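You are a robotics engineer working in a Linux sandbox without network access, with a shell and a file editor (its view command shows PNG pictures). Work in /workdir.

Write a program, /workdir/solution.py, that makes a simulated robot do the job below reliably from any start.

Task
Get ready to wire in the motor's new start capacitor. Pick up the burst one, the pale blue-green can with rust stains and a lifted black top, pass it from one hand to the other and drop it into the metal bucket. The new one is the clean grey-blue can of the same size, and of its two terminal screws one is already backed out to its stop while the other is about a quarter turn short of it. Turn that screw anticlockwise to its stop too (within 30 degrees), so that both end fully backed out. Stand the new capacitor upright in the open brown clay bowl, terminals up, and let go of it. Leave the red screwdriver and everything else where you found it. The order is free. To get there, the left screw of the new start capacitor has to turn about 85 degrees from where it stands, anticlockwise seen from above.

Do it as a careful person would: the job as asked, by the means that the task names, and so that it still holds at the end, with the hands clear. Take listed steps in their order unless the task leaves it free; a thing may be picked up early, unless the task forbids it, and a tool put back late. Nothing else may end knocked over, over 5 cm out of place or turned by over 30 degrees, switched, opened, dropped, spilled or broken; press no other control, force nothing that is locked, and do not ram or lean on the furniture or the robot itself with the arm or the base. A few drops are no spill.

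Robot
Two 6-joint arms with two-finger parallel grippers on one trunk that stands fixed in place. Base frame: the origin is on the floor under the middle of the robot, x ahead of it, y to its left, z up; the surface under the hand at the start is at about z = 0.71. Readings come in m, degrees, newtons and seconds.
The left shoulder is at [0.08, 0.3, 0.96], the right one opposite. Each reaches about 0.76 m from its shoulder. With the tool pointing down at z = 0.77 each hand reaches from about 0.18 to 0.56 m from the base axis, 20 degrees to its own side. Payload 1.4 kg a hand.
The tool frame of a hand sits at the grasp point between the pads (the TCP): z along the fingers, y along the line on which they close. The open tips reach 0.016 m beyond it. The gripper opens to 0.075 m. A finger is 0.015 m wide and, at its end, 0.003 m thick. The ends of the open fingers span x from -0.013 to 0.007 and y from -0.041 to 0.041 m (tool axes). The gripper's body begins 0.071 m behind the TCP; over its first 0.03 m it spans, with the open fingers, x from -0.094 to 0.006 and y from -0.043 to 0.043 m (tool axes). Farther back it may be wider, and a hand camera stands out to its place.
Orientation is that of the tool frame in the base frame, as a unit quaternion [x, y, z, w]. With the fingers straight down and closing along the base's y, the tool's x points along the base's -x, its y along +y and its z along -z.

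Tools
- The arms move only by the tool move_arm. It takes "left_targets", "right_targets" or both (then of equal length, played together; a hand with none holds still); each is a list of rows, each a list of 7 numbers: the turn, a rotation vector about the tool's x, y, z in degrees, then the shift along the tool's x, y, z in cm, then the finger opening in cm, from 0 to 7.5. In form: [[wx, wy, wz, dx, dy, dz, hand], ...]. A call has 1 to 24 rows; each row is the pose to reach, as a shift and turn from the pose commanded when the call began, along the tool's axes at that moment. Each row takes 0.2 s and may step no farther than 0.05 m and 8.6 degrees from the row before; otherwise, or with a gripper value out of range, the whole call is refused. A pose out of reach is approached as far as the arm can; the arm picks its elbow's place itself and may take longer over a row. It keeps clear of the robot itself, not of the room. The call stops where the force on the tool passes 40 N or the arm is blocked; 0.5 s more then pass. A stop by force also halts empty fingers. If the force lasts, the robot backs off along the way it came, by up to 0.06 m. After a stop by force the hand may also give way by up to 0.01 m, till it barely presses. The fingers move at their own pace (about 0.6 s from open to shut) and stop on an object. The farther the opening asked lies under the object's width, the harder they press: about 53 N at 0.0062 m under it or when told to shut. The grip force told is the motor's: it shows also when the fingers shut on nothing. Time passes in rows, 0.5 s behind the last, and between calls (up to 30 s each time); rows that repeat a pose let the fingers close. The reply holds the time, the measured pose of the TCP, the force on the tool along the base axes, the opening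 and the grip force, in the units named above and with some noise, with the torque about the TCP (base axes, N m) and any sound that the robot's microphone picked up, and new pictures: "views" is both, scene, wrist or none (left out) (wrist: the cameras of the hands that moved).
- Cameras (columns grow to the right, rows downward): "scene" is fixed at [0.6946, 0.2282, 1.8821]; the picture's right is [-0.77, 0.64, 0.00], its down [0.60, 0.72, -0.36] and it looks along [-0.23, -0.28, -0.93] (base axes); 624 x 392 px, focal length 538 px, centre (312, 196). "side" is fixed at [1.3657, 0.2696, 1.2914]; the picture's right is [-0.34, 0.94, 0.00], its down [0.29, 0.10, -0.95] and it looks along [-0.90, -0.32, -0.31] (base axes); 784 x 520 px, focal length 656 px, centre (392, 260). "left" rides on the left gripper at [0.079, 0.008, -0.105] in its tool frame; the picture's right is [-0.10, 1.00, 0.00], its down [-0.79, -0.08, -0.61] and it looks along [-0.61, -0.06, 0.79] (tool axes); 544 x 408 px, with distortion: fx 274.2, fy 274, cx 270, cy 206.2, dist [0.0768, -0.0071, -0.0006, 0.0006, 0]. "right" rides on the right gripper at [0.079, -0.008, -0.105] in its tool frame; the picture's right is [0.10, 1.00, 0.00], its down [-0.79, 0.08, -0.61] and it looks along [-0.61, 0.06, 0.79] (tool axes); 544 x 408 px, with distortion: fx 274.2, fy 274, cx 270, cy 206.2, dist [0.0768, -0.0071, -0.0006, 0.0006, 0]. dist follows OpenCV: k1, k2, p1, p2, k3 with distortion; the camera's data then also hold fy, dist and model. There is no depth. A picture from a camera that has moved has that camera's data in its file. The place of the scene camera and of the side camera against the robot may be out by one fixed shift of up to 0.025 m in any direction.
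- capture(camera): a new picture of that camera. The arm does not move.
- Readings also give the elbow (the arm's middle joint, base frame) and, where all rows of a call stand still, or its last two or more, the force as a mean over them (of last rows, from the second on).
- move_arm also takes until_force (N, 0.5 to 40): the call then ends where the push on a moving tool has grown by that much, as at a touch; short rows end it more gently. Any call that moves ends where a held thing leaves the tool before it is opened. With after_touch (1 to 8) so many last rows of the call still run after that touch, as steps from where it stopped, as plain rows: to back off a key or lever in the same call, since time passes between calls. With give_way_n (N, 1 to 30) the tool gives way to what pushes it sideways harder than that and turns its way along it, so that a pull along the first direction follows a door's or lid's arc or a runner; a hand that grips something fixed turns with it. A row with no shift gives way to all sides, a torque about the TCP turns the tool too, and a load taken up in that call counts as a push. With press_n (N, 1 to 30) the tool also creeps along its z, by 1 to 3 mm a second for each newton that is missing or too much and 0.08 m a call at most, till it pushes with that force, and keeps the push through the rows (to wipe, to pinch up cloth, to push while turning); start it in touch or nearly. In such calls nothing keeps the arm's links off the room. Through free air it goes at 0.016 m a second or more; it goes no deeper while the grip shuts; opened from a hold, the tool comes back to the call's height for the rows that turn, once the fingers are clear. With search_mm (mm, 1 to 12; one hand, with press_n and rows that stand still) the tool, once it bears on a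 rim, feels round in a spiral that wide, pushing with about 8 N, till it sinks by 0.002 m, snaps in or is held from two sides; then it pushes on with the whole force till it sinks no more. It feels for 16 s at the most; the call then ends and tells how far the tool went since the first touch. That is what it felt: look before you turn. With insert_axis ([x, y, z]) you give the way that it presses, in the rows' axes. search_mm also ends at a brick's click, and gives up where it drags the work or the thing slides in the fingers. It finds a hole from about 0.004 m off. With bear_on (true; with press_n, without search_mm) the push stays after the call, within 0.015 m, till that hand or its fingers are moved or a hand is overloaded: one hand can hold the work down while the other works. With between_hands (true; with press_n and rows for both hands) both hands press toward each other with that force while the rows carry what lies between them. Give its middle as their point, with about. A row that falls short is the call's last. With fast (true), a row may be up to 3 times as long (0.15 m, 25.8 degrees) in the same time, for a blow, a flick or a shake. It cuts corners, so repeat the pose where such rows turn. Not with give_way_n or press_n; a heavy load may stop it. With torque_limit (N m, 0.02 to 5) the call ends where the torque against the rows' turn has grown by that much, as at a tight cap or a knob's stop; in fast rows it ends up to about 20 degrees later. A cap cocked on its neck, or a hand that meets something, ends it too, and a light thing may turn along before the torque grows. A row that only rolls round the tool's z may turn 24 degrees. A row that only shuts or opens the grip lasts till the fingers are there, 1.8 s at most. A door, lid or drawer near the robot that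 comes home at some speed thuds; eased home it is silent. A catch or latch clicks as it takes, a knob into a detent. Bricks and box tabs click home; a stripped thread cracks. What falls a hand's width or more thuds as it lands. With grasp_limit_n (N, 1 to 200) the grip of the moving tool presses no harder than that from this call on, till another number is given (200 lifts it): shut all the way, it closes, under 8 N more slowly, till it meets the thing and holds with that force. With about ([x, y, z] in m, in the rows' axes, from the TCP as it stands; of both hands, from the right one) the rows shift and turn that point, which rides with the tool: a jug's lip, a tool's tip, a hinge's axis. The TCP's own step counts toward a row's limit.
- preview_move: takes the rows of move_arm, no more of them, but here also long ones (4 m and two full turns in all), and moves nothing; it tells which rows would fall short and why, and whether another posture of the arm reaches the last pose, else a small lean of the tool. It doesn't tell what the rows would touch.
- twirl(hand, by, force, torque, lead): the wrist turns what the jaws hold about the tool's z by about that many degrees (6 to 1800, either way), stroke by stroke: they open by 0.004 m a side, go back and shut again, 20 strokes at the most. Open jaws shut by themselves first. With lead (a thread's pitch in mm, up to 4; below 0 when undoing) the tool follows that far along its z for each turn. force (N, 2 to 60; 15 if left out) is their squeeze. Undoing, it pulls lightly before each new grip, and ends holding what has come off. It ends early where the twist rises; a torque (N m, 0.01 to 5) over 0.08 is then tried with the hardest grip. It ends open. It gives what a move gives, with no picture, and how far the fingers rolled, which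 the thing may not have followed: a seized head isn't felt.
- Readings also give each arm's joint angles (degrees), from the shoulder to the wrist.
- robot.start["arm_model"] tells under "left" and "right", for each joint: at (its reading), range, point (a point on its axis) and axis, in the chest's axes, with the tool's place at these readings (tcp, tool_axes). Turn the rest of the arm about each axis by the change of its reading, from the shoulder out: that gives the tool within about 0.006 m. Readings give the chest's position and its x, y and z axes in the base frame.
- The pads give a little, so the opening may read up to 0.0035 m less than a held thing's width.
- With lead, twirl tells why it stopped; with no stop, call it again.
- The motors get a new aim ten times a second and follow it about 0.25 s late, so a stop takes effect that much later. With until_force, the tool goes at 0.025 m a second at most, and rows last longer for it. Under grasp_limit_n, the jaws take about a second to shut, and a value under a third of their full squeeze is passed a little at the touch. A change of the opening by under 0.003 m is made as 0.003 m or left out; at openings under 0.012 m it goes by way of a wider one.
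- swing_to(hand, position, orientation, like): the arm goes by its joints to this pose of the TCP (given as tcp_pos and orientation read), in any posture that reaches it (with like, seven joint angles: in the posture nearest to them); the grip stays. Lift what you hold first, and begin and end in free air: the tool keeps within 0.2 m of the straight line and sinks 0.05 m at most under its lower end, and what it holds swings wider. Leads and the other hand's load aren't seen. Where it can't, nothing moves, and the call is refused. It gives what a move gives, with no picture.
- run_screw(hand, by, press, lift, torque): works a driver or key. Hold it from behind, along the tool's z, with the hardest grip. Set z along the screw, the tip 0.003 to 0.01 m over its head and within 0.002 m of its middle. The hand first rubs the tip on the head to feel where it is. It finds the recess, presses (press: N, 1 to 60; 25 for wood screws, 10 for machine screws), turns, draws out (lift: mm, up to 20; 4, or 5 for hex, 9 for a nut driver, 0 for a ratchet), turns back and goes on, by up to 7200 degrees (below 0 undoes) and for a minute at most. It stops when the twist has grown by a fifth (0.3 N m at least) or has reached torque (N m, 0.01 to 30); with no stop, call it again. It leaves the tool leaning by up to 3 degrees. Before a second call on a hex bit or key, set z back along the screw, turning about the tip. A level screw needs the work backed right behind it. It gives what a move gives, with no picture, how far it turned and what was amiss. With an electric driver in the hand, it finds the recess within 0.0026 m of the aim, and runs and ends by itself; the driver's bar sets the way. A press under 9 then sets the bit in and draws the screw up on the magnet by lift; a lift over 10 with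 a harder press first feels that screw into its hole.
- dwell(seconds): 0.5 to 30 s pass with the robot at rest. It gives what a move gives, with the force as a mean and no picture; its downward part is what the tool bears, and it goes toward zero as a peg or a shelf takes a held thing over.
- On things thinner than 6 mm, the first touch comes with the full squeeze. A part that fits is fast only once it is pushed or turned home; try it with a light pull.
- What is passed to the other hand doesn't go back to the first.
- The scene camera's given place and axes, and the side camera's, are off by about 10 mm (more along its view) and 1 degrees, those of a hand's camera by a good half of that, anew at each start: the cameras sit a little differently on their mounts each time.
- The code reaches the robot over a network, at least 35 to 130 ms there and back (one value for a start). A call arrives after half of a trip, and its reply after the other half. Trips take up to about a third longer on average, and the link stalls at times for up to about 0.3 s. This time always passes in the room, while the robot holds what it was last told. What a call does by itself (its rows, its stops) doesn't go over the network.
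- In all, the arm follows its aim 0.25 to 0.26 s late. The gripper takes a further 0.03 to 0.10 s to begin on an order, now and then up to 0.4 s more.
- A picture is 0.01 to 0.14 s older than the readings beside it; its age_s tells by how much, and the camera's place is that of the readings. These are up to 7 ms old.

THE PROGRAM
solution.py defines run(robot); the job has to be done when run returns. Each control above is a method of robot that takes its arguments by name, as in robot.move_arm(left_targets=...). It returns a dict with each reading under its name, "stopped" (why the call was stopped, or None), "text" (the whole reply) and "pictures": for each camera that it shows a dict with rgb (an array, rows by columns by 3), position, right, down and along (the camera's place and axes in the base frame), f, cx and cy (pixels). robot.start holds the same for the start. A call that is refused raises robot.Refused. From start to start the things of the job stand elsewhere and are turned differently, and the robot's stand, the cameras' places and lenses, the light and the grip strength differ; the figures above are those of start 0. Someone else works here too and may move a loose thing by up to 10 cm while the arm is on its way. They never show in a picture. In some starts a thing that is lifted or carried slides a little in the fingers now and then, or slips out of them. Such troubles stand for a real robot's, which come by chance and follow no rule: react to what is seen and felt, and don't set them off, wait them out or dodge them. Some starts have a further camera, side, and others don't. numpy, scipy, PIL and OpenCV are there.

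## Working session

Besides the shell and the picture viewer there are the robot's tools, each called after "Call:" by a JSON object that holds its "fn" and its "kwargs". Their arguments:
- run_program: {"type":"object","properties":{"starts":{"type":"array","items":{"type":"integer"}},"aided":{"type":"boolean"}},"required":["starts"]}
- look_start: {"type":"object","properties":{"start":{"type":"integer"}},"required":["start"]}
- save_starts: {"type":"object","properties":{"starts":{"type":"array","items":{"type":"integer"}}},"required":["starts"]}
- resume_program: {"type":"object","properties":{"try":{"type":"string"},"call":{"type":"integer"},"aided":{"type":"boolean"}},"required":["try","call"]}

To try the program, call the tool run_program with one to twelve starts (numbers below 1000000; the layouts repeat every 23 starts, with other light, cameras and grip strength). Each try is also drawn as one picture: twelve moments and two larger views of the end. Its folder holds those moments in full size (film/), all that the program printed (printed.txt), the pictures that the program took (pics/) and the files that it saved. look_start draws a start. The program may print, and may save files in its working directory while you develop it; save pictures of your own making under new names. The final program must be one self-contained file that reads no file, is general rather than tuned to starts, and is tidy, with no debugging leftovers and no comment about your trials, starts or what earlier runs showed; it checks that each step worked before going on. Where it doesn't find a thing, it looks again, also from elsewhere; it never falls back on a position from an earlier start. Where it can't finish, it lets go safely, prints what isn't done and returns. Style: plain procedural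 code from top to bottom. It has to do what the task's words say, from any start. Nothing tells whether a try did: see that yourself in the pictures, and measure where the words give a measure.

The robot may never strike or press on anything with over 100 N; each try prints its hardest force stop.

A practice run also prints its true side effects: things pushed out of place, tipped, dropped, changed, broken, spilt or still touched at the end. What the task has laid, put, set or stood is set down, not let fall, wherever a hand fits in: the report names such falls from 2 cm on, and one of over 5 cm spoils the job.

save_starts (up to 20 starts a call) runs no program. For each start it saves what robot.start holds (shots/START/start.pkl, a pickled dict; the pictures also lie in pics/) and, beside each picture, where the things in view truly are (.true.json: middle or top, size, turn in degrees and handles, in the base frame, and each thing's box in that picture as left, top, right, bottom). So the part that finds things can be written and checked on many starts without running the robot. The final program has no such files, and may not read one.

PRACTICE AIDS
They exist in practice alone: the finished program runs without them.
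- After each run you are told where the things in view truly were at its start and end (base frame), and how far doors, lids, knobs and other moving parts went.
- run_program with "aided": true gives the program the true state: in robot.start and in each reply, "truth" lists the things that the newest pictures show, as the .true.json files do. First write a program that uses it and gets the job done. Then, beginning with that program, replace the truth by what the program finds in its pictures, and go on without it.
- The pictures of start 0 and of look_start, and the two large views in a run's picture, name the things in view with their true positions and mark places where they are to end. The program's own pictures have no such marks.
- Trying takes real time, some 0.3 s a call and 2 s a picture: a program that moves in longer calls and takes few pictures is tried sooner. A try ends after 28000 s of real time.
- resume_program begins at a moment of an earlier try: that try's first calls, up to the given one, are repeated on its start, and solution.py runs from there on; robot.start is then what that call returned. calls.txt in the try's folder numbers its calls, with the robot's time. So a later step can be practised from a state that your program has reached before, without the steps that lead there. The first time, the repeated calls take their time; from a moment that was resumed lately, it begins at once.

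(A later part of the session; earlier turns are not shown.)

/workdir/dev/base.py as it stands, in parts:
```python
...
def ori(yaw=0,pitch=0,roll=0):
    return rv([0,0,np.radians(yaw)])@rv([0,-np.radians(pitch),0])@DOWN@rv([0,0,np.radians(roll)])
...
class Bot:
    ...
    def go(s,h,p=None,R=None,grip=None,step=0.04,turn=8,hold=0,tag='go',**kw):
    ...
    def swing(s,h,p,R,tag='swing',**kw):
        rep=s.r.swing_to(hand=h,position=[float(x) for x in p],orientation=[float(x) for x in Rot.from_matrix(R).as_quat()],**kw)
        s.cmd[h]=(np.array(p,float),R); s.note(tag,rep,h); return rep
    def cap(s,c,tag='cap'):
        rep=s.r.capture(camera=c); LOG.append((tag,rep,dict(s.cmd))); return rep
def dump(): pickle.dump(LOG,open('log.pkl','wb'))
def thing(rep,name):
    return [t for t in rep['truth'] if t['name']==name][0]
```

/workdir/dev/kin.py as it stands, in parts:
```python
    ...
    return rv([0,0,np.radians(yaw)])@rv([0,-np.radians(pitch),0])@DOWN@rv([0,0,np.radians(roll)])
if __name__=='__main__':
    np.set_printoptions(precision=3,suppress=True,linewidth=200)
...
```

```bash
cd /workdir; ls runs/003_start0 runs/003_start0/pics; cat runs/003_start0/calls.txt; head -c 9000 runs/003_start0/printed.txt
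```

```text
runs/003_start0:
calls.txt
film
film.png
log.pkl
pics
printed.txt
solution.py

runs/003_start0/pics:
000_left.json
000_left.png
000_right.json
000_right.png
000_scene.json
000_scene.png
000_side.json
000_side.png
003_right.json
003_right.png
004_right.json
004_right.png
006_right.json
006_right.png
007_right.json
007_right.png
008_right.json
008_right.png
009_right.json
009_right.png
011_right.json
011_right.png
012_right.json
012_right.png
013_right.json
013_right.png
015_right.json
015_right.png
016_right.json
016_right.png
017_right.json
017_right.png
018_right.json
018_right.png
020_right.json
020_right.png
021_right.json
021_right.png
022_right.json
022_right.png
022_scene.json
022_scene.png
023_side.json
023_side.png
1 1.4 s move_arm
2 2.3 s swing_to
3 3.7 s move_arm
4 5.3 s move_arm
5 6.9 s move_arm
6 8.6 s move_arm
7 10.2 s move_arm
8 11.8 s move_arm
9 13.6 s move_arm
10 15.4 s move_arm
11 17.2 s move_arm
12 18.4 s move_arm
13 19.8 s move_arm
14 21.0 s move_arm
15 23.2 s move_arm
16 26.1 s move_arm
17 27.9 s move_arm
18 29.7 s move_arm
19 29.8 s capture
dict_keys(['stopped', 'text', 'clock', 'left_tcp_pos', 'left_orientation', 'left_wrist_force', 'left_torque', 'left_opening', 'left_finger_force', 'left_joint angles', 'left_elbow', 'right_tcp_pos', 'right_orientation', 'right_wrist_force', 'right_torque', 'right_opening', 'right_finger_force', 'right_joint angles', 'right_elbow', 'chest position', 'chest axes', 'truth', 'pictures', 'arm_model'])
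[{'name': 'burst start capacitor', 'centre': [0.511, -0.24, 0.735], 'size': [0.05, 0.049, 0.122], 'yaw': -90.0, 'tilt': 90, 'foot_top_z': [0.71, 0.759]}, {'name': 'metal bucket', 'centre': [0.538, 0.163, 0.84], 'size': [0.28, 0.276, 0.26], 'yaw': 149.0, 'tilt': 0, 'foot_top_z': [0.71, 0.97]}, {'name': 'new start capacitor', 'centre': [0.529, -0.1, 0.735], 'size': [0.05, 0.049, 0.118], 'yaw': -90.0, 'tilt': 90, 'foot_top_z': [0.71, 0.759]}, {'name': 'clay bowl', 'centre': [0.769, -0.229, 0.748], 'size': [0.124, 0.121, 0.076], 'yaw': 94.0, 'tilt': 0, 'foot_top_z': [0.71, 0.786]}, {'name': 'red screwdriver', 'centre': [0.502, -0.447, 0.723], 'size': [0.026, 0.026, 0.218], 'yaw': -90.0, 'tilt': 90, 'foot_top_z': [0.71, 0.736]}, {'name': 'metal bucket handle', 'centre': [0.586, 0.242, 0.945], 'handles': [[0.613, 0.288, 0.942]], 'moves': 'turns', 'axis': [-0.86, 0.52, 0.0], 'pivot': [0.538, 0.163, 0.95], 'now': 93.0, 'shut_open': [93.0, -93.0]}]
1 go left t 1.4 p [0.3006 0.302  1.0315] err mm [-2.4 -0.3 -5.9] deg [ 0.  -0.   0.2] F [0.5, -1.1, 0.1] T [-0.03, -0.04, 0.03] open 0.0749 0.0 None q [-0.2, 4.0, 0.0, 88.7, 87.6, 90.3, -0.1]
clock: 1.4
left_tcp_pos: [0.3006, 0.302, 1.0315]
left_orientation: [-0.001, 1.0, 0.003, -0.004]
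left_wrist_force: [0.5, -1.1, 0.1]
left_torque: [-0.03, -0.04, 0.03]
left_opening: 0.0749
left_finger_force: 0.0
left_joint angles: [-0.2, 4.0, 0.0, 88.7, 87.6, 90.3, -0.1]
left_elbow: [0.0981, 0.3, 1.223]
left hand out of reach, approached as far as the arm can: row 4 (row 4: joint 4 at its end (1 is at the shoulder); short by 0.005 m and 0.0 degrees)
right_tcp_pos: [0.397, -0.3034, 0.8844]
right_orientation: [0.0, 1.0, -0.005, -0.001]
right_wrist_force: [0.3, 0.8, 0.6]
right_torque: [0.0, -0.01, 0.0]
right_opening: 0.0749
right_finger_force: 0.0
right_joint angles: [-0.3, 26.8, 0.0, 93.3, 59.9, 90.6, -0.3]
right_elbow: [0.199, -0.3009, 1.1961]
left joints allow a turn about the tool's z of: [110.0, -110.0]
chest position: [0.0001, -0.0001, 0.9601]
chest axes: [[1.0, 0.0, 0.0], [0.0, 1.0, 0.0], [0.0, 0.0, 1.0]]
2 swing right t 2.3 p [ 0.3984 -0.2512  0.8984] err mm [-1.6 -1.2 -1.6] deg [-0.2 -0.1  0.2] F [-4.5, -1.3, -1.6] T [0.02, -0.07, 0.08] open 0.0749 0.1 None q [7.4, 26.9, 0.0, 89.8, 63.3, 90.2, 7.2]
clock: 2.3
left_tcp_pos: [0.3007, 0.3017, 1.0315]
left_orientation: [0.0, 1.0, 0.003, -0.002]
left_wrist_force: [-2.5, -0.4, -1.3]
left_torque: [0.04, -0.01, 0.01]
left_opening: 0.0749
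left_finger_force: 0.1
left_joint angles: [-0.1, 4.0, 0.0, 88.7, 87.6, 90.3, -0.1]
left_elbow: [0.0981, 0.3, 1.223]
right_tcp_pos: [0.3984, -0.2512, 0.8984]
right_orientation: [-0.002, 1.0, -0.002, 0.001]
right_wrist_force: [-4.5, -1.3, -1.6]
right_torque: [0.02, -0.07, 0.08]
right_opening: 0.0749
right_finger_force: 0.1
right_joint angles: [7.4, 26.9, 0.0, 89.8, 63.3, 90.2, 7.2]
right_elbow: [0.198, -0.2819, 1.1949]
chest position: [0.0001, -0.0001, 0.9601]
chest axes: [[1.0, 0.0, 0.0], [0.0, 1.0, 0.0], [0.0, 0.0, 1.0]]
3 grip7.5 right t 3.7 p [ 0.3986 -0.2509  0.8985] err mm [-1.4 -0.9 -1.5] deg [-0.2 -0.1  0.2] F [-3.4, -1.0, -1.5] T [0.03, -0.02, 0.04] open 0.0749 0.1 None q [7.4, 26.9, 0.0, 89.8, 63.2, 90.2, 7.2]
4 grip5 right t 5.3 p [ 0.3994 -0.2506  0.8999] err mm [-0.6 -0.6 -0.1] deg [-0.1 -0.3  0.3] F [-3.7, 0.3, 0.0] T [0.0, -0.05, -0.01] open 0.0499 0.2 None q [7.4, 26.9, 0.0, 89.4, 63.4, 90.2, 7.2]
5 grip3 right t 6.9 p [ 0.3994 -0.2505  0.9005] err mm [-0.6 -0.5  0.5] deg [ 0.  -0.2  0.1] F [-2.6, -0.7, -0.9] T [0.03, 0.04, 0.04] open 0.0301 0.1 None q [7.4, 26.9, 0.0, 89.3, 63.6, 90.0, 7.3]
6 grip1.5 right t 8.6 p [ 0.3995 -0.2503  0.9005] err mm [-0.5 -0.3  0.5] deg [ 0.  -0.2  0.2] F [-1.0, -0.9, 0.2] T [0.0, 0.01, -0.01] open 0.015 0.0 None q [7.4, 26.9, 0.0, 89.3, 63.6, 90.0, 7.3]
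7 grip0.8 right t 10.2 p [ 0.3995 -0.2502  0.9005] err mm [-0.5 -0.2  0.5] deg [ 0.  -0.2  0.2] F [-1.6, -0.8, 0.4] T [0.03, 0.0, -0.02] open 0.008 0.0 None q [7.5, 26.9, 0.0, 89.3, 63.6, 90.0, 7.3]
8 grip0 right t 11.8 p [ 0.3995 -0.2505  0.9005] err mm [-0.5 -0.5  0.5] deg [ 0.  -0.2  0.1] F [-1.2, -0.4, -0.6] T [0.03, 0.01, 0.01] open 0.0 41.0 None q [7.4, 26.9, 0.0, 89.3, 63.6, 90.0, 7.3]
9 grip7.5 right t 13.6 p [ 0.3996 -0.2507  0.9005] err mm [-0.4 -0.7  0.5] deg [ 0.  -0.2  0.1] F [-0.6, -0.3, -0.1] T [-0.01, 0.02, -0.03] open 0.0749 0.0 None q [7.4, 26.9, 0.0, 89.3, 63.6, 90.0, 7.3]
clock: 13.6
left_tcp_pos: [0.3009, 0.3017, 1.0318]
left_orientation: [0.0, 1.0, 0.003, -0.002]
left_wrist_force: [-1.4, -0.1, -1.1]
left_mean force: [-1.71, 0.04, -1.45]
left_torque: [0.0, -0.02, 0.01]
left_opening: 0.0749
left_finger_force: 0.0
left_joint angles: [-0.1, 4.0, 0.0, 88.6, 87.6, 90.3, -0.1]
left_elbow: [0.0989, 0.3001, 1.2229]
right_tcp_pos: [0.3996, -0.2507, 0.9005]
right_orientation: [-0.001, 1.0, 0.0, 0.002]
right_wrist_force: [-0.6, -0.3, -0.1]
right_mean force: [-0.79, -0.19, -0.02]
right_torque: [-0.01, 0.02, -0.03]
right_opening: 0.0749
right_finger_force: 0.0
right_joint angles: [7.4, 26.9, 0.0, 89.3, 63.6, 90.0, 7.3]
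right_elbow: [0.198, -0.2819, 1.1949]
right joints allow a turn about the tool's z of: [110.0, -130.0]
chest position: [0.0001, -0.0001, 0.9601]
chest axes: [[1.0, 0.0, 0.0], [0.0, 1.0, 0.0], [0.0, 0.0, 1.0]]
10 go right t 15.4 p [ 0.4991 -0.2388  0.8233] err mm [-0.9  1.2  3.3] deg [ 0.  -0.3  0. ] F [-7.2, -0.3, -1.1] T [0.03, -0.08, -0.06] open 0.0749 0.0 None q [7.2, 55.4, 0.0, 58.9, 65.3, 90.0, 7.3]
11 go right t 17.2 p [ 0.5298 -0.1003  0.8436] err mm [-0.2 -0.3  3.6] deg [ 0.4 -0.2  0.3] F [-8.5, -3.7, -1.4] T [0.04, -0.04, 0.04] open 0.0749 0.0 None q [22.9, 56.2, 0.0, 52.0, 57.6, 95.4, 22.0]
12 go right t 18.4 p [ 0.5321 -0.099   0.8079] err mm [2.1 1.  7.9] deg [ 0.7 -0.7  0.3] F [-0.1, 0.2, 1.5] T [0.02, 0.02, 0.06] open 0.0749 0.0 None q [23.0, 57.8, 0.0, 57.3, 50.1, 95.4, 22.1]
13 go right t 19.8 p [ 0.5793 -0.097   0.8056] err mm [-0.7  3.   5.6] deg [ 0.4 -0.5  0.2] F [-7.4, -2.7, 0.5] T [0.05, 0.01, -0.02] open 0.0749 0.1 None q [21.8, 67.9, 0.0, 38.7, 54.0, 97.0, 20.6]
14 go right t 21.0 p [ 0.5913 -0.0917  0.786 ] err mm [ 1.3 -1.7  6. ] deg [ 0.3 -0.3 -0.2] F [-7.8, -3.9, 0.6] T [0.05, -0.03, 0.07] open 0.0749 0.0 None q [22.2, 72.3, 0.0, 34.7, 52.1, 98.1, 21.0]
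15 go right t 23.2 p [ 0.588  -0.0885  0.773 ] err mm [-2.   1.5 -7. ] deg [-0.3  0.6 -0.2] F [3.3, 1.9, -1.1] T [0.02, -0.04, -0.05] open 0.0749 0.0 None q [20.9, 68.1, 0.0, 46.5, 42.2, 82.2, -17.2]
16 go right t 26.1 p [ 0.6002 -0.0913  0.794 ] err mm [ 0.2 -1.3  4. ] deg [ 0.5 -0.2  0.3] F [-4.6, -3.8, 0.5] T [0.01, 0.01, 0.06] open 0.0749 0.0 None q [25.9, 68.3, 0.0, 43.2, 46.8, 117.9, 50.3]
17 go right t 27.9 p [ 0.6048 -0.088   0.7752] err mm [-0.2  2.   5.2] deg [ 0.  -0.4 -0.1] F [-8.2, -3.2, 1.5] T [0.0, -0.02, -0.09] open 0.0749 0.1 None q [22.8, 68.7, 0.0, 45.7, 39.0, 100.6, 20.5]
18 go right t 29.7 p [ 0.6052 -0.0877  0.7756] err mm [0.2 2.3 5.6] deg [ 0.1 -0.2 -0.1] F [-7.5, -3.0, 0.9] T [0.0, -0.02, 0.02] open 0.0102 0.2 None q [22.8, 69.1, 0.0, 44.9, 39.5, 100.5, 20.5]
taken dict_keys(['stopped', 'text', 'taken', 'truth', 'pictures'])
```

View /workdir/runs/003_start0/film.png

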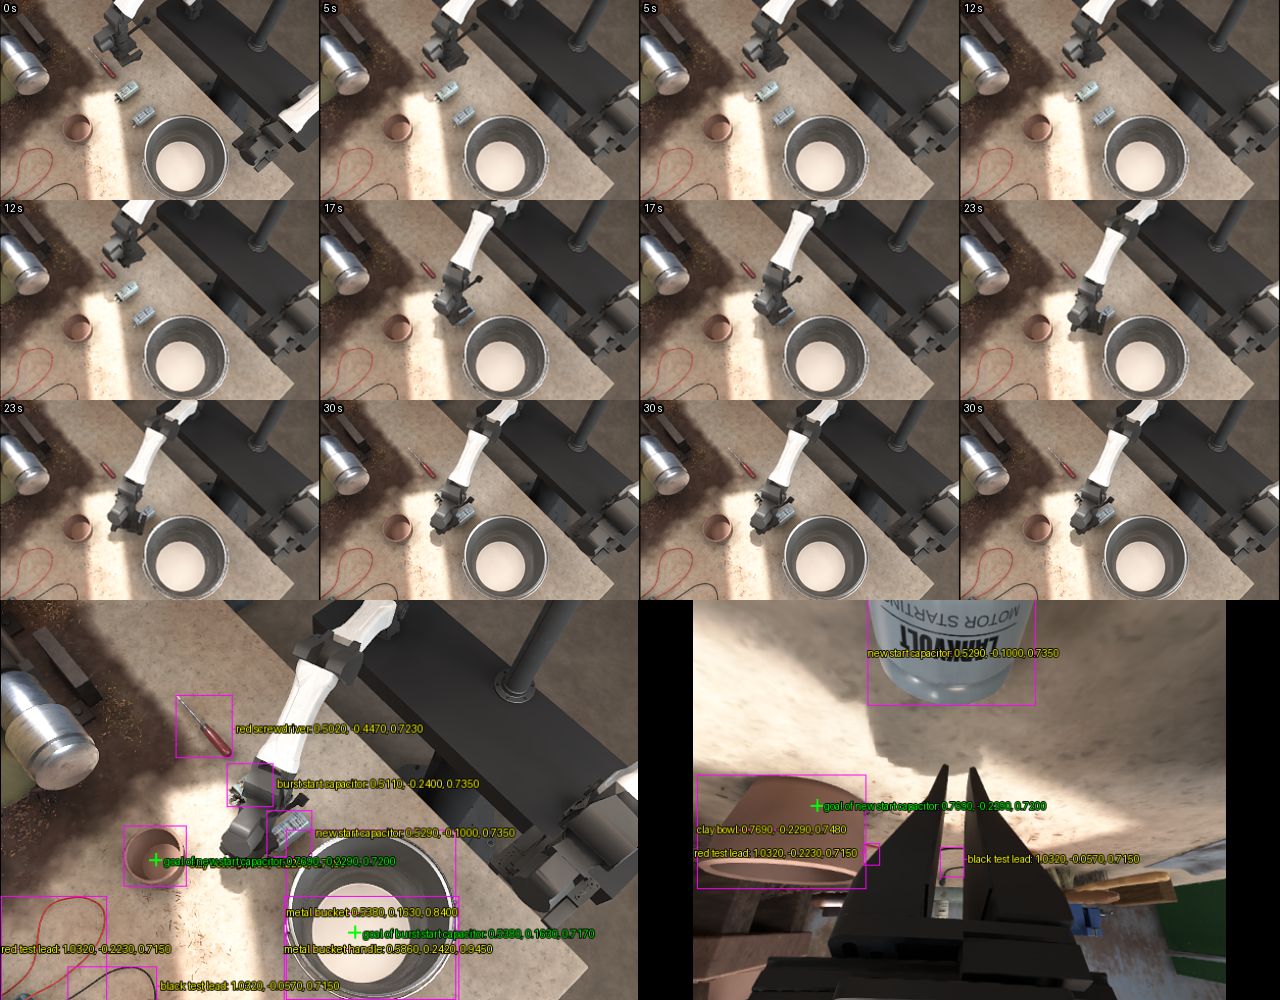

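```bash
cd /workdir; cat > dev/sheet.py <<'E'
import pickle,sys,cv2,numpy as np
def sheet(run,cam,out,ids=None,cols=3,scale=1.0):
    L=pickle.load(open(f'runs/{run}/log.pkl','rb')); ims=[]
    for i,e in enumerate(L):
        if ids and i not in ids: continue
        for c in cam.split(','):
            p=e[1].get('pictures',{}).get(c)
            if p is None: continue
            im=p['rgb'][:,:,::-1].copy(); im=cv2.resize(im,None,fx=scale,fy=scale,interpolation=cv2.INTER_CUBIC)
            cv2.putText(im,f'{i} {e[0]} {c}',(5,18),0,0.55,(0,255,255),2); ims.append(im)
    h=max(i.shape[0] for i in ims); w=max(i.shape[1] for i in ims)
    ims=[cv2.copyMakeBorder(i,0,h-i.shape[0],0,w-i.shape[1],0) for i in ims]
    while len(ims)%cols: ims.append(ims[0]*0)
    cv2.imwrite(out,np.vstack([np.hstack(ims[k:k+cols]) for k in range(0,len(ims),cols)]))
if __name__=='__main__':
    a=sys.argv
    sheet(a[1],a[2],'dev/m1.png',[int(x) for x in a[5:]],int(a[3]),float(a[4]))
E
python3 dev/sheet.py 003_start0 right 3 1.0 3 5 7 8 10 11 12 13 14 15 16 17
```

```text
(no output)
```

View /workdir/dev/m1.png

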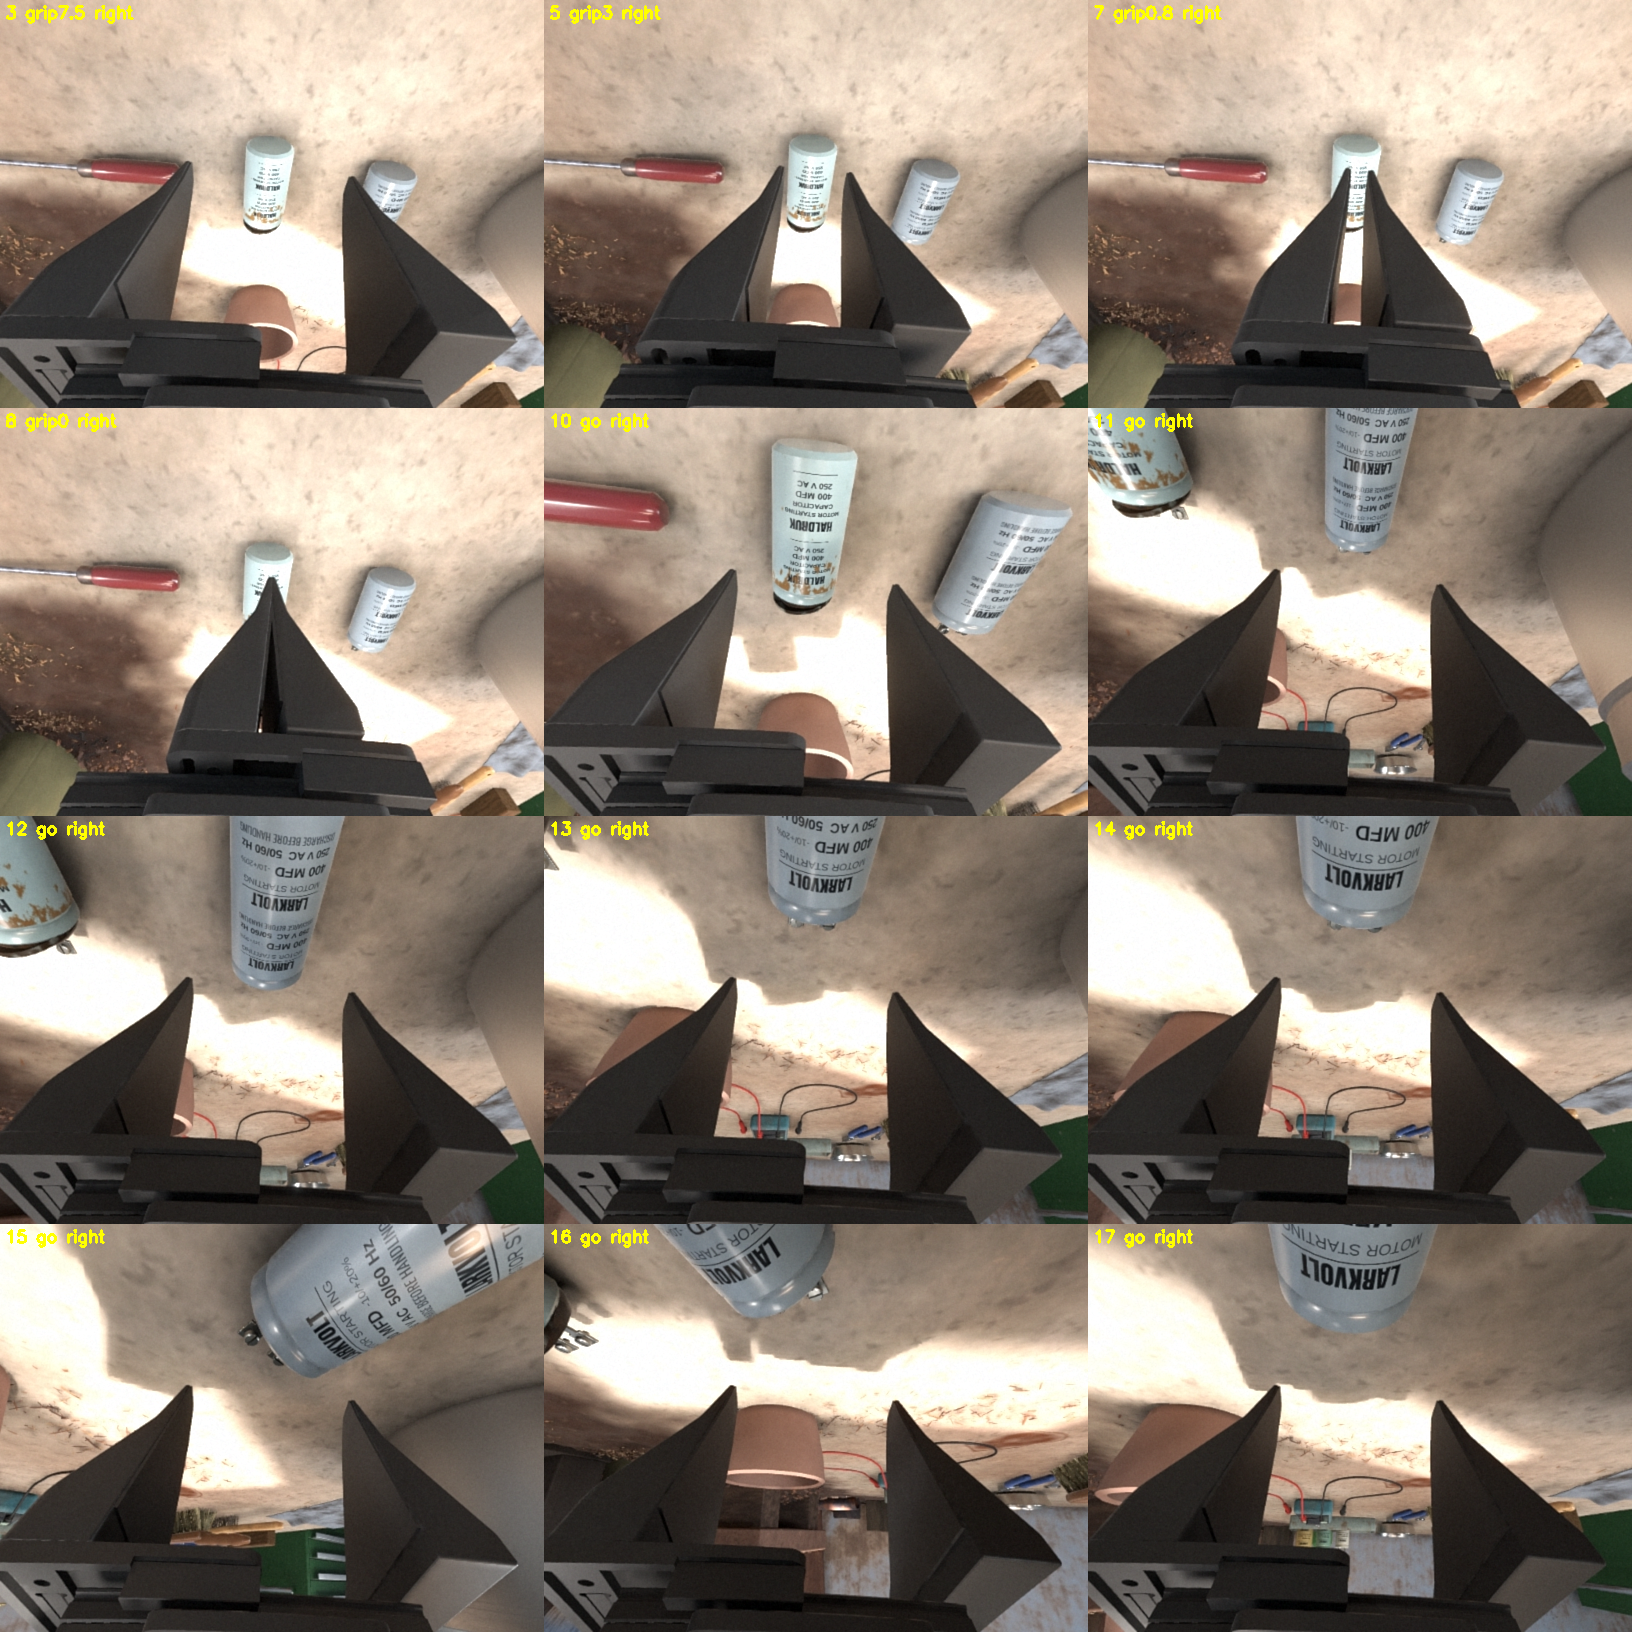

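```bash
cd /workdir; cat > dev/e2.py <<'E'
def run(robot):
    b=Bot(robot)
    try:
        h='right'
        c=np.array(thing(robot.start,'new start capacitor')['centre'])
        b.swing(h,[0.42,-0.2,0.90],ori(0,10))
        b.go(h,c+[-0.025,0,0.09],ori(0,18),hold=2,views='wrist')
        b.go(h,c+[-0.008,0,0.0],ori(0,18),step=0.015,hold=2,views='wrist')
        b.go(h,grip=0,hold=3,views='wrist')
        b.go(h,c+[-0.008,0,0.1],hold=2,views='wrist')
        W=np.array([0.38,-0.15,0.735])
        b.go(h,W+[0,0,0.1],ori(-90,18),hold=2,views='both')
        b.go(h,W+[0,0,0.015],hold=1)
        b.go(h,W+[0,0,-0.02],step=0.003,until_force=6,views='wrist')
        b.go(h,grip=7.5,hold=3,views='wrist')
        b.go(h,W+[0,0,0.1],hold=2,views='both')
        print(b.last['truth'])
        c=np.array(thing(b.last,'new start capacitor')['centre'])
        s=c+[0,-0.054,0]
        for d,yaw,pit in [([0,0,0.07],0,0),([0.02,0,0.05],0,0),([0.05,0,0.05],0,0),([0,0.0,0.05],45,0),([0,0.0,0.05],90,0),([0,0.03,0.05],90,0),([0,0.05,0.05],90,0),([0,-0.03,0.02],90,20),([0,-0.04,0.0],90,45)]:
            b.go(h,s+d,ori(yaw,pit),hold=2,views='wrist')
        print(b.last['truth'])
        b.go(h,s+[0,-0.04,0.1])
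        b.go(h,[0.36,-0.03,0.9],ori(90,0),grip=1.0)
        b.go('left',[0.36,0.3,1.0],ori(0,20))
        b.swing('left',[0.32,0.10,0.88],ori(-90,40)); b.cap('left')
        b.go(h,[0.36,-0.03,0.9],ori(0,0),hold=2); b.cap('left')
        b.go(h,[0.36,-0.03,0.9],ori(-45,0),hold=2); b.cap('left')
        b.cap('side')
    finally: dump()
E
cat dev/base.py dev/e2.py > solution.py
```

```text
(no output)
```

Call:
{"fn": "run_program", "kwargs": {"starts": [1], "aided": true}}

```text
start 1: the program crashed; ended at 39 s after 23 calls; force stops 0; side effects: none; picture: runs/004_start1/film.png
truly, at the start (base frame, m): burst start capacitor middle [0.511, -0.19, 0.735], turned -90.0 degrees; metal bucket middle [0.654, 0.366, 0.841], turned 28.0 degrees; left screw of the new start capacitor middle [0.583, -0.04, 0.737], turned to 1110.0 degrees (shut 0.0, open 1200.0); new start capacitor middle [0.529, -0.05, 0.735], turned -90.0 degrees; clay bowl middle [0.775, -0.154, 0.748], turned -62.0 degrees; red screwdriver middle [0.502, -0.397, 0.723], turned -90.0 degrees; metal bucket handle middle [0.697, 0.284, 0.946], turned to 93.0 degrees (shut 93.0, open -93.0); right screw of the new start capacitor middle [0.583, -0.059, 0.737], turned to 1200.0 degrees (shut 0.0, open 1200.0)
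truly, at the end (base frame, m): burst start capacitor middle [0.511, -0.19, 0.735], turned -90.0 degrees; metal bucket middle [0.654, 0.366, 0.841], turned 28.0 degrees; left screw of the new start capacitor middle [0.392, -0.214, 0.737], turned to 1110.0 degrees (shut 0.0, open 1200.0); new start capacitor middle [0.382, -0.16, 0.735], turned -180.0 degrees; clay bowl middle [0.775, -0.154, 0.748], turned -62.0 degrees; metal bucket handle middle [0.697, 0.284, 0.946], turned to 93.0 degrees (shut 93.0, open -93.0); red screwdriver middle [0.502, -0.397, 0.723], turned -90.0 degrees
truly, parts that move: left screw of the new start capacitor turns from 0 (shut) to 1200 (open) degrees: 1110 at the start, 1110 to 1110 on the way, 1110 at the end; metal bucket handle turns from 93 (shut) to -93 (open) degrees: 93 at the start, 93 to 93 on the way, 93 at the end; right screw of the new start capacitor turns from 0 (shut) to 1200 (open) degrees: 1200 at the start, 1200 to 1200 on the way, 1200 at the end; left screw of the burst start capacitor turns from 0 (shut) to 1200 (open) degrees: 300 at the start, 300 to 300 on the way, 300 at the end
'foot_top_z': [0.71, 0.971]}, {'name': 'left screw of the new start capacitor', 'centre': [0.392, -0.214, 0.737], 'moves': 'turns', 'axis': [0.0, 0.0, 1.0], 'pivot': [0.392, -0.214, 0.736], 'now': 1110.0, 'shut_open': [0.0, 1200.0]}, {'name': 'new start capacitor', 'centre': [0.382, -0.16, 0.735], 'size': [0.05, 0.049, 0.118], 'yaw': -180.0, 'tilt': 90, 'foot_top_z': [0.71, 0.759]}, {'name': 'clay bowl', 'centre': [0.775, -0.154, 0.748], 'size': [0.124, 0.121, 0.076], 'yaw': -62.0, 'tilt': 0, 'foot_top_z': [0.71, 0.786]}, {'name': 'right screw of the new start capacitor', 'centre': [0.373, -0.214, 0.737], 'moves': 'turns', 'axis':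 [0.0, 0.0, 1.0], 'pivot': [0.373, -0.214, 0.736], 'now': 1200.0, 'shut_open': [0.0, 1200.0]}, {'name': 'red screwdriver', 'centre': [0.502, -0.397, 0.723], 'size': [0.026, 0.026, 0.218], 'yaw': -90.0, 'tilt': 90, 'foot_top_z': [0.71, 0.736]}, {'name': 'metal bucket handle', 'centre': [0.697, 0.284, 0.946], 'handles': [[0.722, 0.237, 0.943]], 'moves': 'turns', 'axis': [0.88, 0.47, 0.01], 'pivot': [0.654, 0.366, 0.951], 'now': 93.0, 'shut_open': [93.0, -93.0]}]
20 go right t 36.1 p [ 0.3772 -0.2547  0.8279] err mm [-4.8 -0.7 -7.1] deg [-0.2  1.  -0.5] F [0.5, 0.2, -2.7] T [-0.07, -0.01, 0.01] open 0.075 0.1 None q [-7.3, 24.4, 0.0, 115.8, 47.5, 45.7, -99.5]
21 go right t 37.8 p [ 0.3596 -0.0319  0.9035] err mm [-0.4 -1.9  3.5] deg [ 0.9  0.1 -0.6] F [-7.4, -7.7, -1.8] T [0.07, 0.0, 0.07] open 0.0094 0.1 None q [45.9, 37.1, 0.0, 72.7, 69.5, 89.4, -43.5]
22 go left t 39.2 p [0.3636 0.2998 1.    ] err mm [ 3.6 -0.2  0. ] deg [ 0.3 -0.3 -0.3] F [3.5, 0.2, 1.4] T [0.0, -0.06, 0.0] open 0.075 0.0 None q [0.2, -2.2, 0.0, 102.2, 59.7, 90.2, -0.2]
Traceback (most recent call last):
  File "solution.py", line 69, in run
    b.swing('left',[0.32,0.10,0.88],ori(-90,40)); b.cap('left')
    ~~~~~~~^^^^^^^^^^^^^^^^^^^^^^^^^^^^^^^^^^^^^
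  File "solution.py", line 37, in swing
    rep=s.r.swing_to(hand=h,position=[float(x) for x in p],orientation=[float(x) for x in Rot.from_matrix(R).as_quat()],**kw)
Refused: it found no way there; nothing moved
```

```bash
cd /workdir; grep -v '^\[' runs/004_start1/printed.txt | head -24; python3 dev/sheet.py 004_start1 right 3 1.0 3 4 8 9 11 12 13 14 15 16 17 18 19
```

```text
1 swing right t 1.0 p [ 0.4161 -0.2002  0.8928] err mm [-3.9 -0.2 -7.2] deg [-0.1  1.3  0.3] F [-3.1, -0.8, -2.4] T [0.03, 0.0, 0.07] open 0.075 0.0 None q [15.0, 25.2, 0.0, 92.7, 53.8, 92.4, 14.5]
2 go right t 3.0 p [ 0.5028 -0.049   0.8295] err mm [-1.2  1.   4.5] deg [ 0.6 -0.2  0.3] F [-5.8, -4.4, -1.2] T [0.02, 0.03, 0.06] open 0.075 0.1 None q [29.9, 52.9, 0.0, 61.6, 49.2, 98.4, 28.6]
3 go right t 5.3 p [ 0.5186 -0.0472  0.7392] err mm [-2.4  2.8  4.2] deg [ 0.2  0.1 -0.1] F [-4.6, -1.7, 1.3] T [0.0, 0.04, -0.05] open 0.075 0.0 None q [29.3, 65.0, 0.0, 59.6, 39.5, 98.4, 28.1]
4 go right t 7.1 p [ 0.5189 -0.048   0.7392] err mm [-2.1  2.   4.2] deg [ 0.1 -0.1  0. ] F [-5.0, -2.3, 1.2] T [-0.02, -0.04, -0.06] open 0.0494 49.7 None q [29.2, 65.0, 0.0, 59.6, 39.6, 98.6, 28.1]
5 go right t 8.7 p [ 0.5153 -0.0507  0.8196] err mm [ -5.7  -0.7 -15.4] deg [-0.8  1.4 -0. ] F [0.8, 1.3, -3.6] T [0.04, -0.04, -0.01] open 0.0494 49.5 None q [29.2, 59.4, 0.0, 51.4, 55.0, 98.6, 28.0]
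6 go right t 12.1 p [ 0.3785 -0.1496  0.8284] err mm [-1.5  0.4 -6.6] deg [-0.7  0.9  0.8] F [3.0, 1.8, -2.4] T [-0.07, 0.0, 0.03] open 0.0494 49.5 None q [26.8, 29.1, 0.0, 102.4, 57.7, 106.3, 117.2]
7 go right t 13.5 p [ 0.3788 -0.1488  0.7532] err mm [-1.2  1.2  3.2] deg [-0.2 -0.1  0.7] F [-0.6, 0.3, 0.2] T [-0.05, 0.06, 0.02] open 0.0494 49.9 None q [26.9, 37.7, 0.0, 108.6, 41.9, 106.3, 117.4]
8 go right t 15.7 p [ 0.3791 -0.1489  0.7384] err mm [-0.9  1.1 23.4] deg [-0.2  0.   0.7] F [-0.8, -0.4, -0.6] T [0.04, 0.0, 0.01] open 0.0494 49.6 stopped in row 8 (right hand): the force on the tool changed by as much as was asked; the commanded pose now lies on the row's line, as far along as the tool got q [26.8, 40.1, 0.0, 108.8, 39.4, 106.3, 117.4]
9 go right t 17.3 p [ 0.3792 -0.1489  0.7383] err mm [ 0.1  0.  -0.1] deg [-0.1 -0.1 -0.2] F [-0.8, -1.2, 0.5] T [-0.03, 0.0, 0.01] open 0.075 0.1 None q [26.8, 40.1, 0.0, 108.8, 39.4, 106.3, 117.7]
10 go right t 18.9 p [ 0.3774 -0.1514  0.8289] err mm [-2.6 -1.4 -6.1] deg [-0.4  0.7 -0.4] F [-0.5, 0.9, -1.5] T [0.03, -0.03, -0.03] open 0.075 0.0 None q [26.6, 28.5, 0.0, 103.2, 57.3, 106.3, 117.5]
11 go right t 22.3 p [ 0.3816 -0.2143  0.8055] err mm [-0.4 -0.3  0.5] deg [-0.  -0.5 -0.7] F [-4.4, 0.1, 1.0] T [-0.07, -0.03, -0.06] open 0.075 0.0 None q [13.2, 32.4, 0.0, 104.2, 43.0, 90.1, 13.8]
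12 go right t 23.5 p [ 0.401  -0.2139  0.7862] err mm [-1.   0.1  1.2] deg [-0.1 -0.3 -0.7] F [-3.5, -0.6, 1.5] T [-0.06, 0.04, -0.03] open 0.075 0.0 None q [12.6, 38.4, 0.0, 99.2, 42.2, 90.2, 13.3]
13 go right t 24.7 p [ 0.4321 -0.2142  0.7864] err mm [ 0.1 -0.2  1.4] deg [-0.  -0.6 -0.7] F [-4.7, -1.7, 1.1] T [-0.04, -0.06, -0.03] open 0.075 0.1 None q [11.7, 43.7, 0.0, 89.4, 46.3, 90.2, 12.4]
14 go right t 26.9 p [ 0.3813 -0.2164  0.7806] err mm [-0.7 -2.4 -4.4] deg [-0.1  0.6 -1.1] F [3.2, 0.5, -0.6] T [0.03, -0.04, 0.0] open 0.075 0.1 None q [17.9, 35.6, 0.0, 105.8, 39.1, 89.9, -26.0]
15 go right t 29.1 p [ 0.3813 -0.2163  0.7811] err mm [-0.7 -2.3 -3.9] deg [-0.2  0.5 -1. ] F [2.2, 0.6, -1.1] T [0.0, 0.0, -0.02] open 0.075 0.0 None q [21.6, 31.3, 0.0, 113.1, 36.0, 89.9, -67.4]
16 go right t 30.3 p [ 0.3827 -0.1866  0.7859] err mm [ 0.7 -2.6  0.9] deg [ 0.2 -0.4 -0.5] F [-1.9, -2.2, 1.1] T [0.02, -0.02, 0.07] open 0.075 0.0 None q [25.9, 32.1, 0.0, 110.2, 37.2, 89.9, -63.6]
17 go right t 31.5 p [ 0.3829 -0.1671  0.7857] err mm [ 0.9 -3.1  0.7] deg [ 0.3 -0.2 -0.5] F [-2.7, -1.9, 0.3] T [0.02, 0.01, 0.05] open 0.075 0.1 None q [28.6, 33.7, 0.0, 107.5, 38.4, 89.8, -60.8]
18 go right t 33.0 p [ 0.3796 -0.2469  0.7522] err mm [-2.4 -2.9 -2.8] deg [-0.2  0.4 -0.8] F [3.0, 0.1, -0.6] T [-0.09, 0.06, -0.02] open 0.075 0.1 None q [6.8, 30.5, 0.0, 122.1, 25.0, 70.4, -81.8]
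19 go right t 34.8 p [ 0.381  -0.2554  0.7358] err mm [-1.  -1.4  0.8] deg [-0.7 -0.3 -0.7] F [-3.2, 1.7, 1.3] T [-0.06, 0.02, 0.0] open 0.075 0.1 None q [-7.1, 38.7, 0.0, 120.1, 27.2, 46.0, -99.1]
20 go right t 36.1 p [ 0.3772 -0.2547  0.8279] err mm [-4.8 -0.7 -7.1] deg [-0.2  1.  -0.5] F [0.5, 0.2, -2.7] T [-0.07, -0.01, 0.01] open 0.075 0.1 None q [-7.3, 24.4, 0.0, 115.8, 47.5, 45.7, -99.5]
21 go right t 37.8 p [ 0.3596 -0.0319  0.9035] err mm [-0.4 -1.9  3.5] deg [ 0.9  0.1 -0.6] F [-7.4, -7.7, -1.8] T [0.07, 0.0, 0.07] open 0.0094 0.1 None q [45.9, 37.1, 0.0, 72.7, 69.5, 89.4, -43.5]
22 go left t 39.2 p [0.3636 0.2998 1.    ] err mm [ 3.6 -0.2  0. ] deg [ 0.3 -0.3 -0.3] F [3.5, 0.2, 1.4] T [0.0, -0.06, 0.0] open 0.075 0.0 None q [0.2, -2.2, 0.0, 102.2, 59.7, 90.2, -0.2]
Traceback (most recent call last):
```

View /workdir/dev/m1.png

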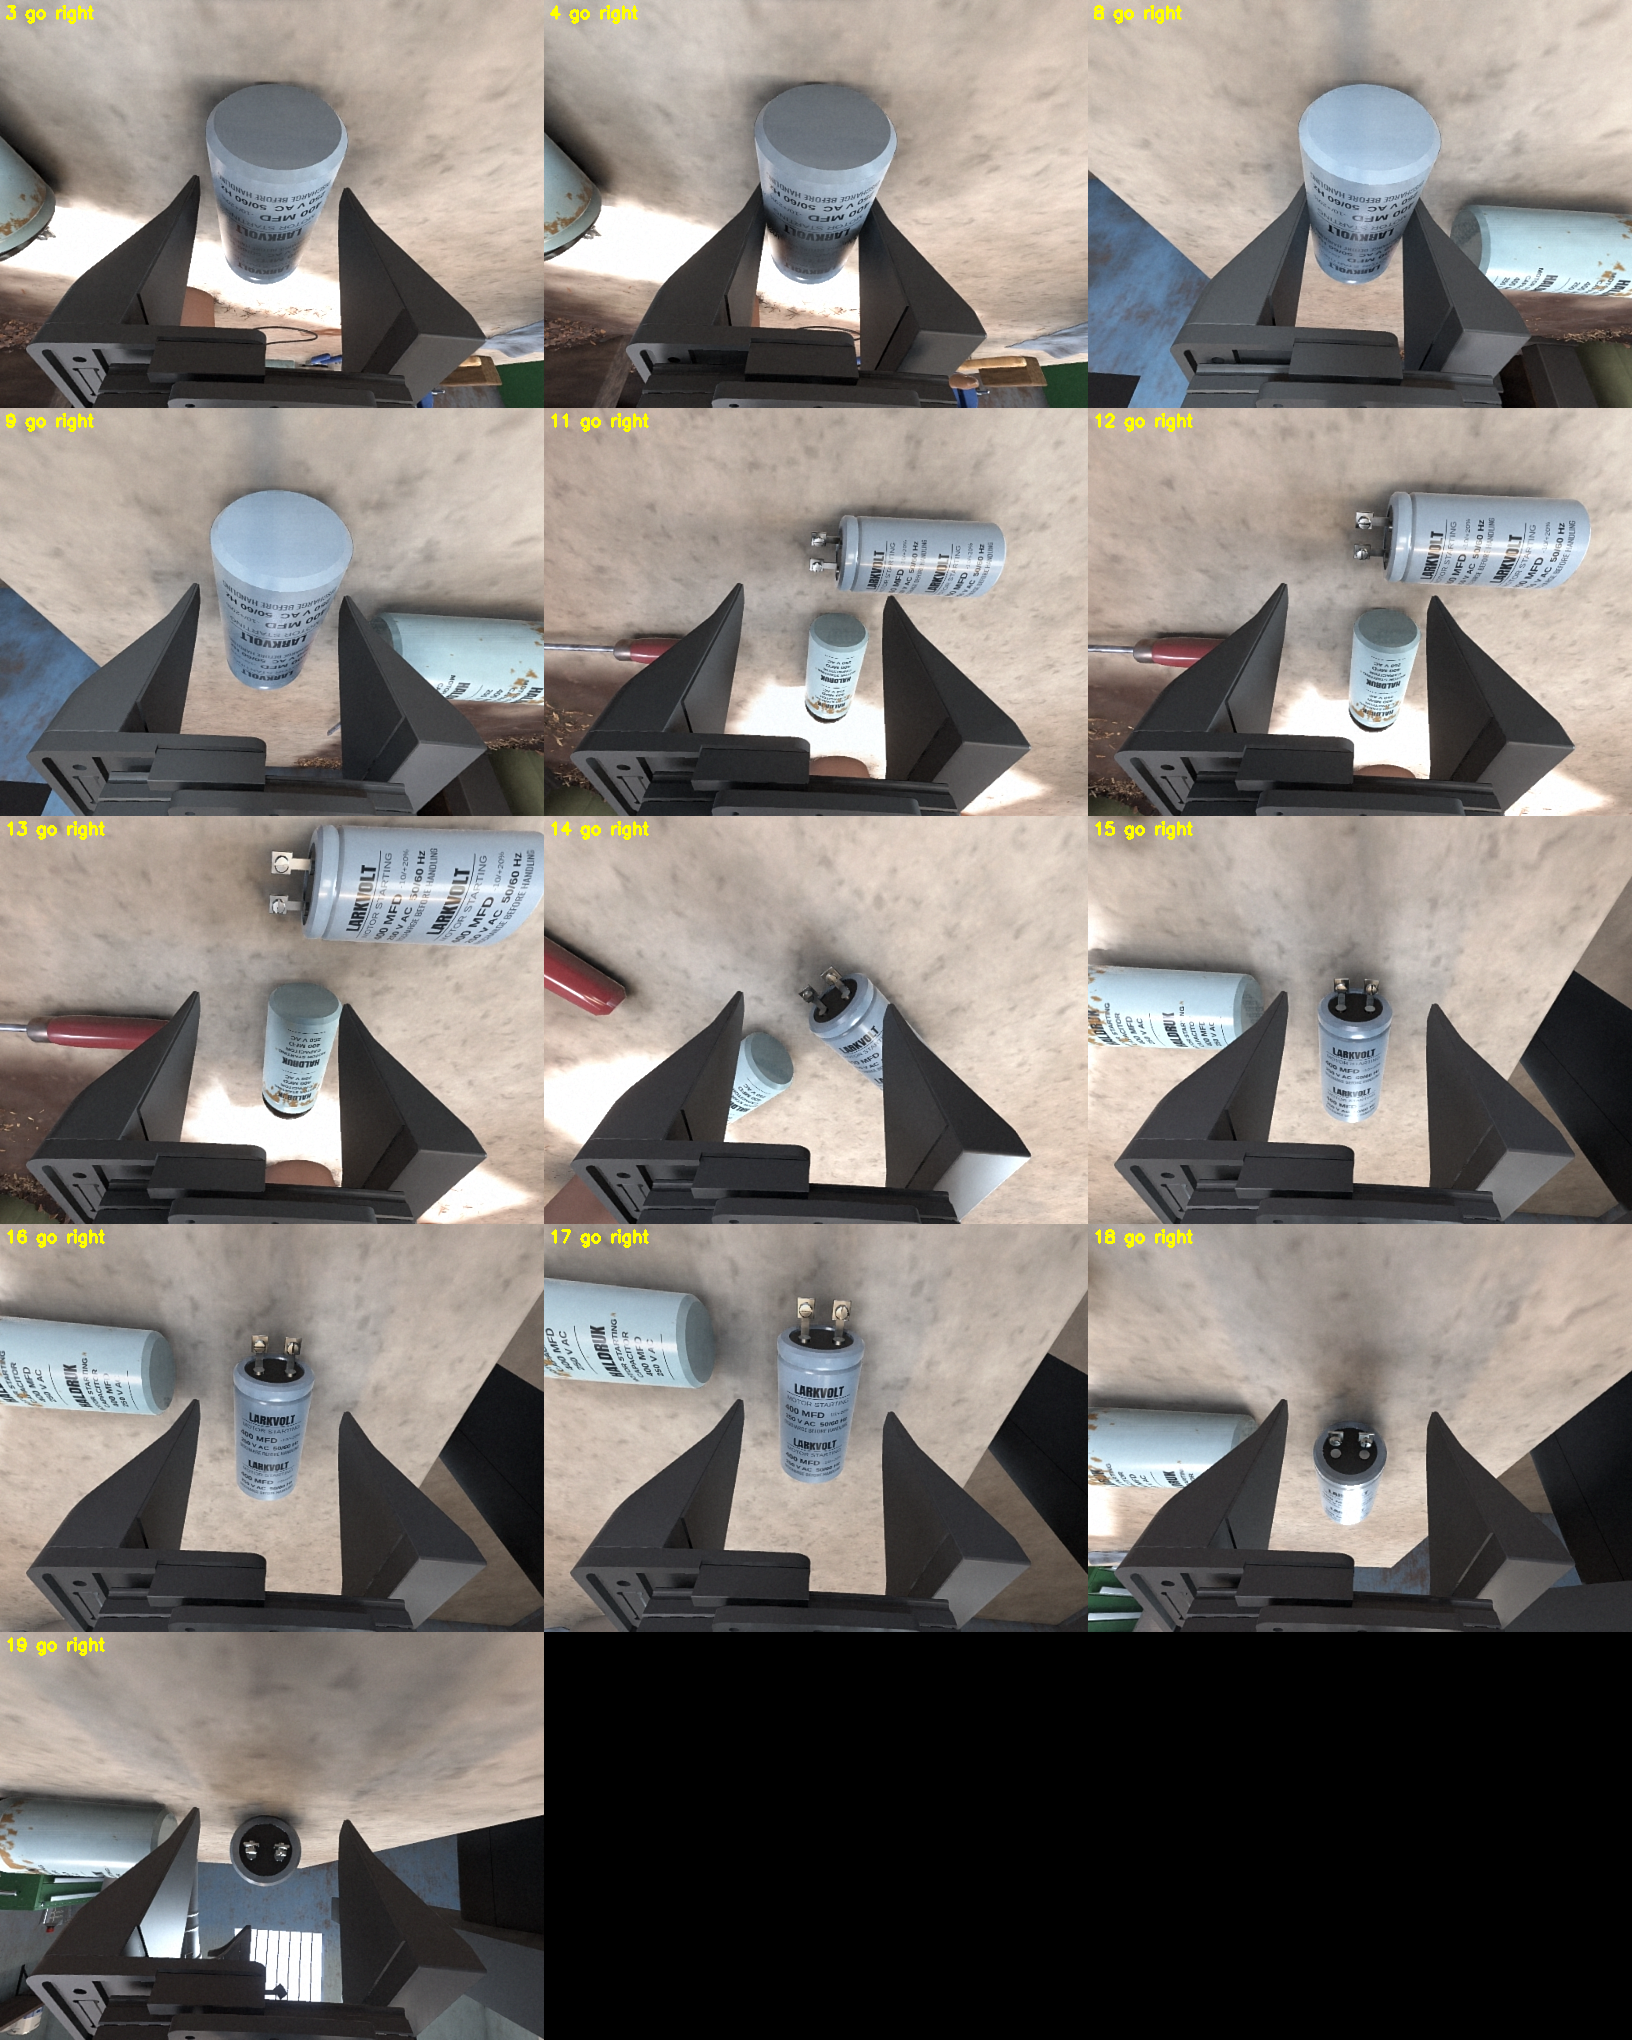

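```bash
cd /workdir; cat > dev/zoom.py <<'E'
import pickle,sys,cv2,numpy as np
def zoom(items,out='dev/m1.png',cols=3,size=600):
    ims=[]; cache={}
    for run,i,cam,cx,cy,w in items:
        if run not in cache: cache[run]=pickle.load(open(f'runs/{run}/log.pkl','rb'))
        im=cache[run][i][1]['pictures'][cam]['rgb'][:,:,::-1].copy()
        k=size/w
        M=np.array([[k,0,size/2-k*cx],[0,k,size/2-k*cy]])
        c=cv2.warpAffine(im,M,(size,size),flags=cv2.INTER_LANCZOS4)
        cv2.putText(c,f'{i} {cam} c({cx},{cy}) x{k:.1f}',(5,18),0,0.55,(0,255,255),2); ims.append(c)
    while len(ims)%cols: ims.append(ims[0]*0)
    cv2.imwrite(out,np.vstack([np.hstack(ims[k:k+cols]) for k in range(0,len(ims),cols)]))
E
python3 -c "
import sys; sys.path.insert(0,'dev')
from zoom import *
r='004_start1'
zoom([(r,13,'right',295,70,100),(r,12,'right',290,128,100),(r,17,'right',280,100,100),(r,18,'right',262,225,100),(r,19,'right',265,218,100),(r,14,'right',285,175,100)])"
```

```text
(no output)
```

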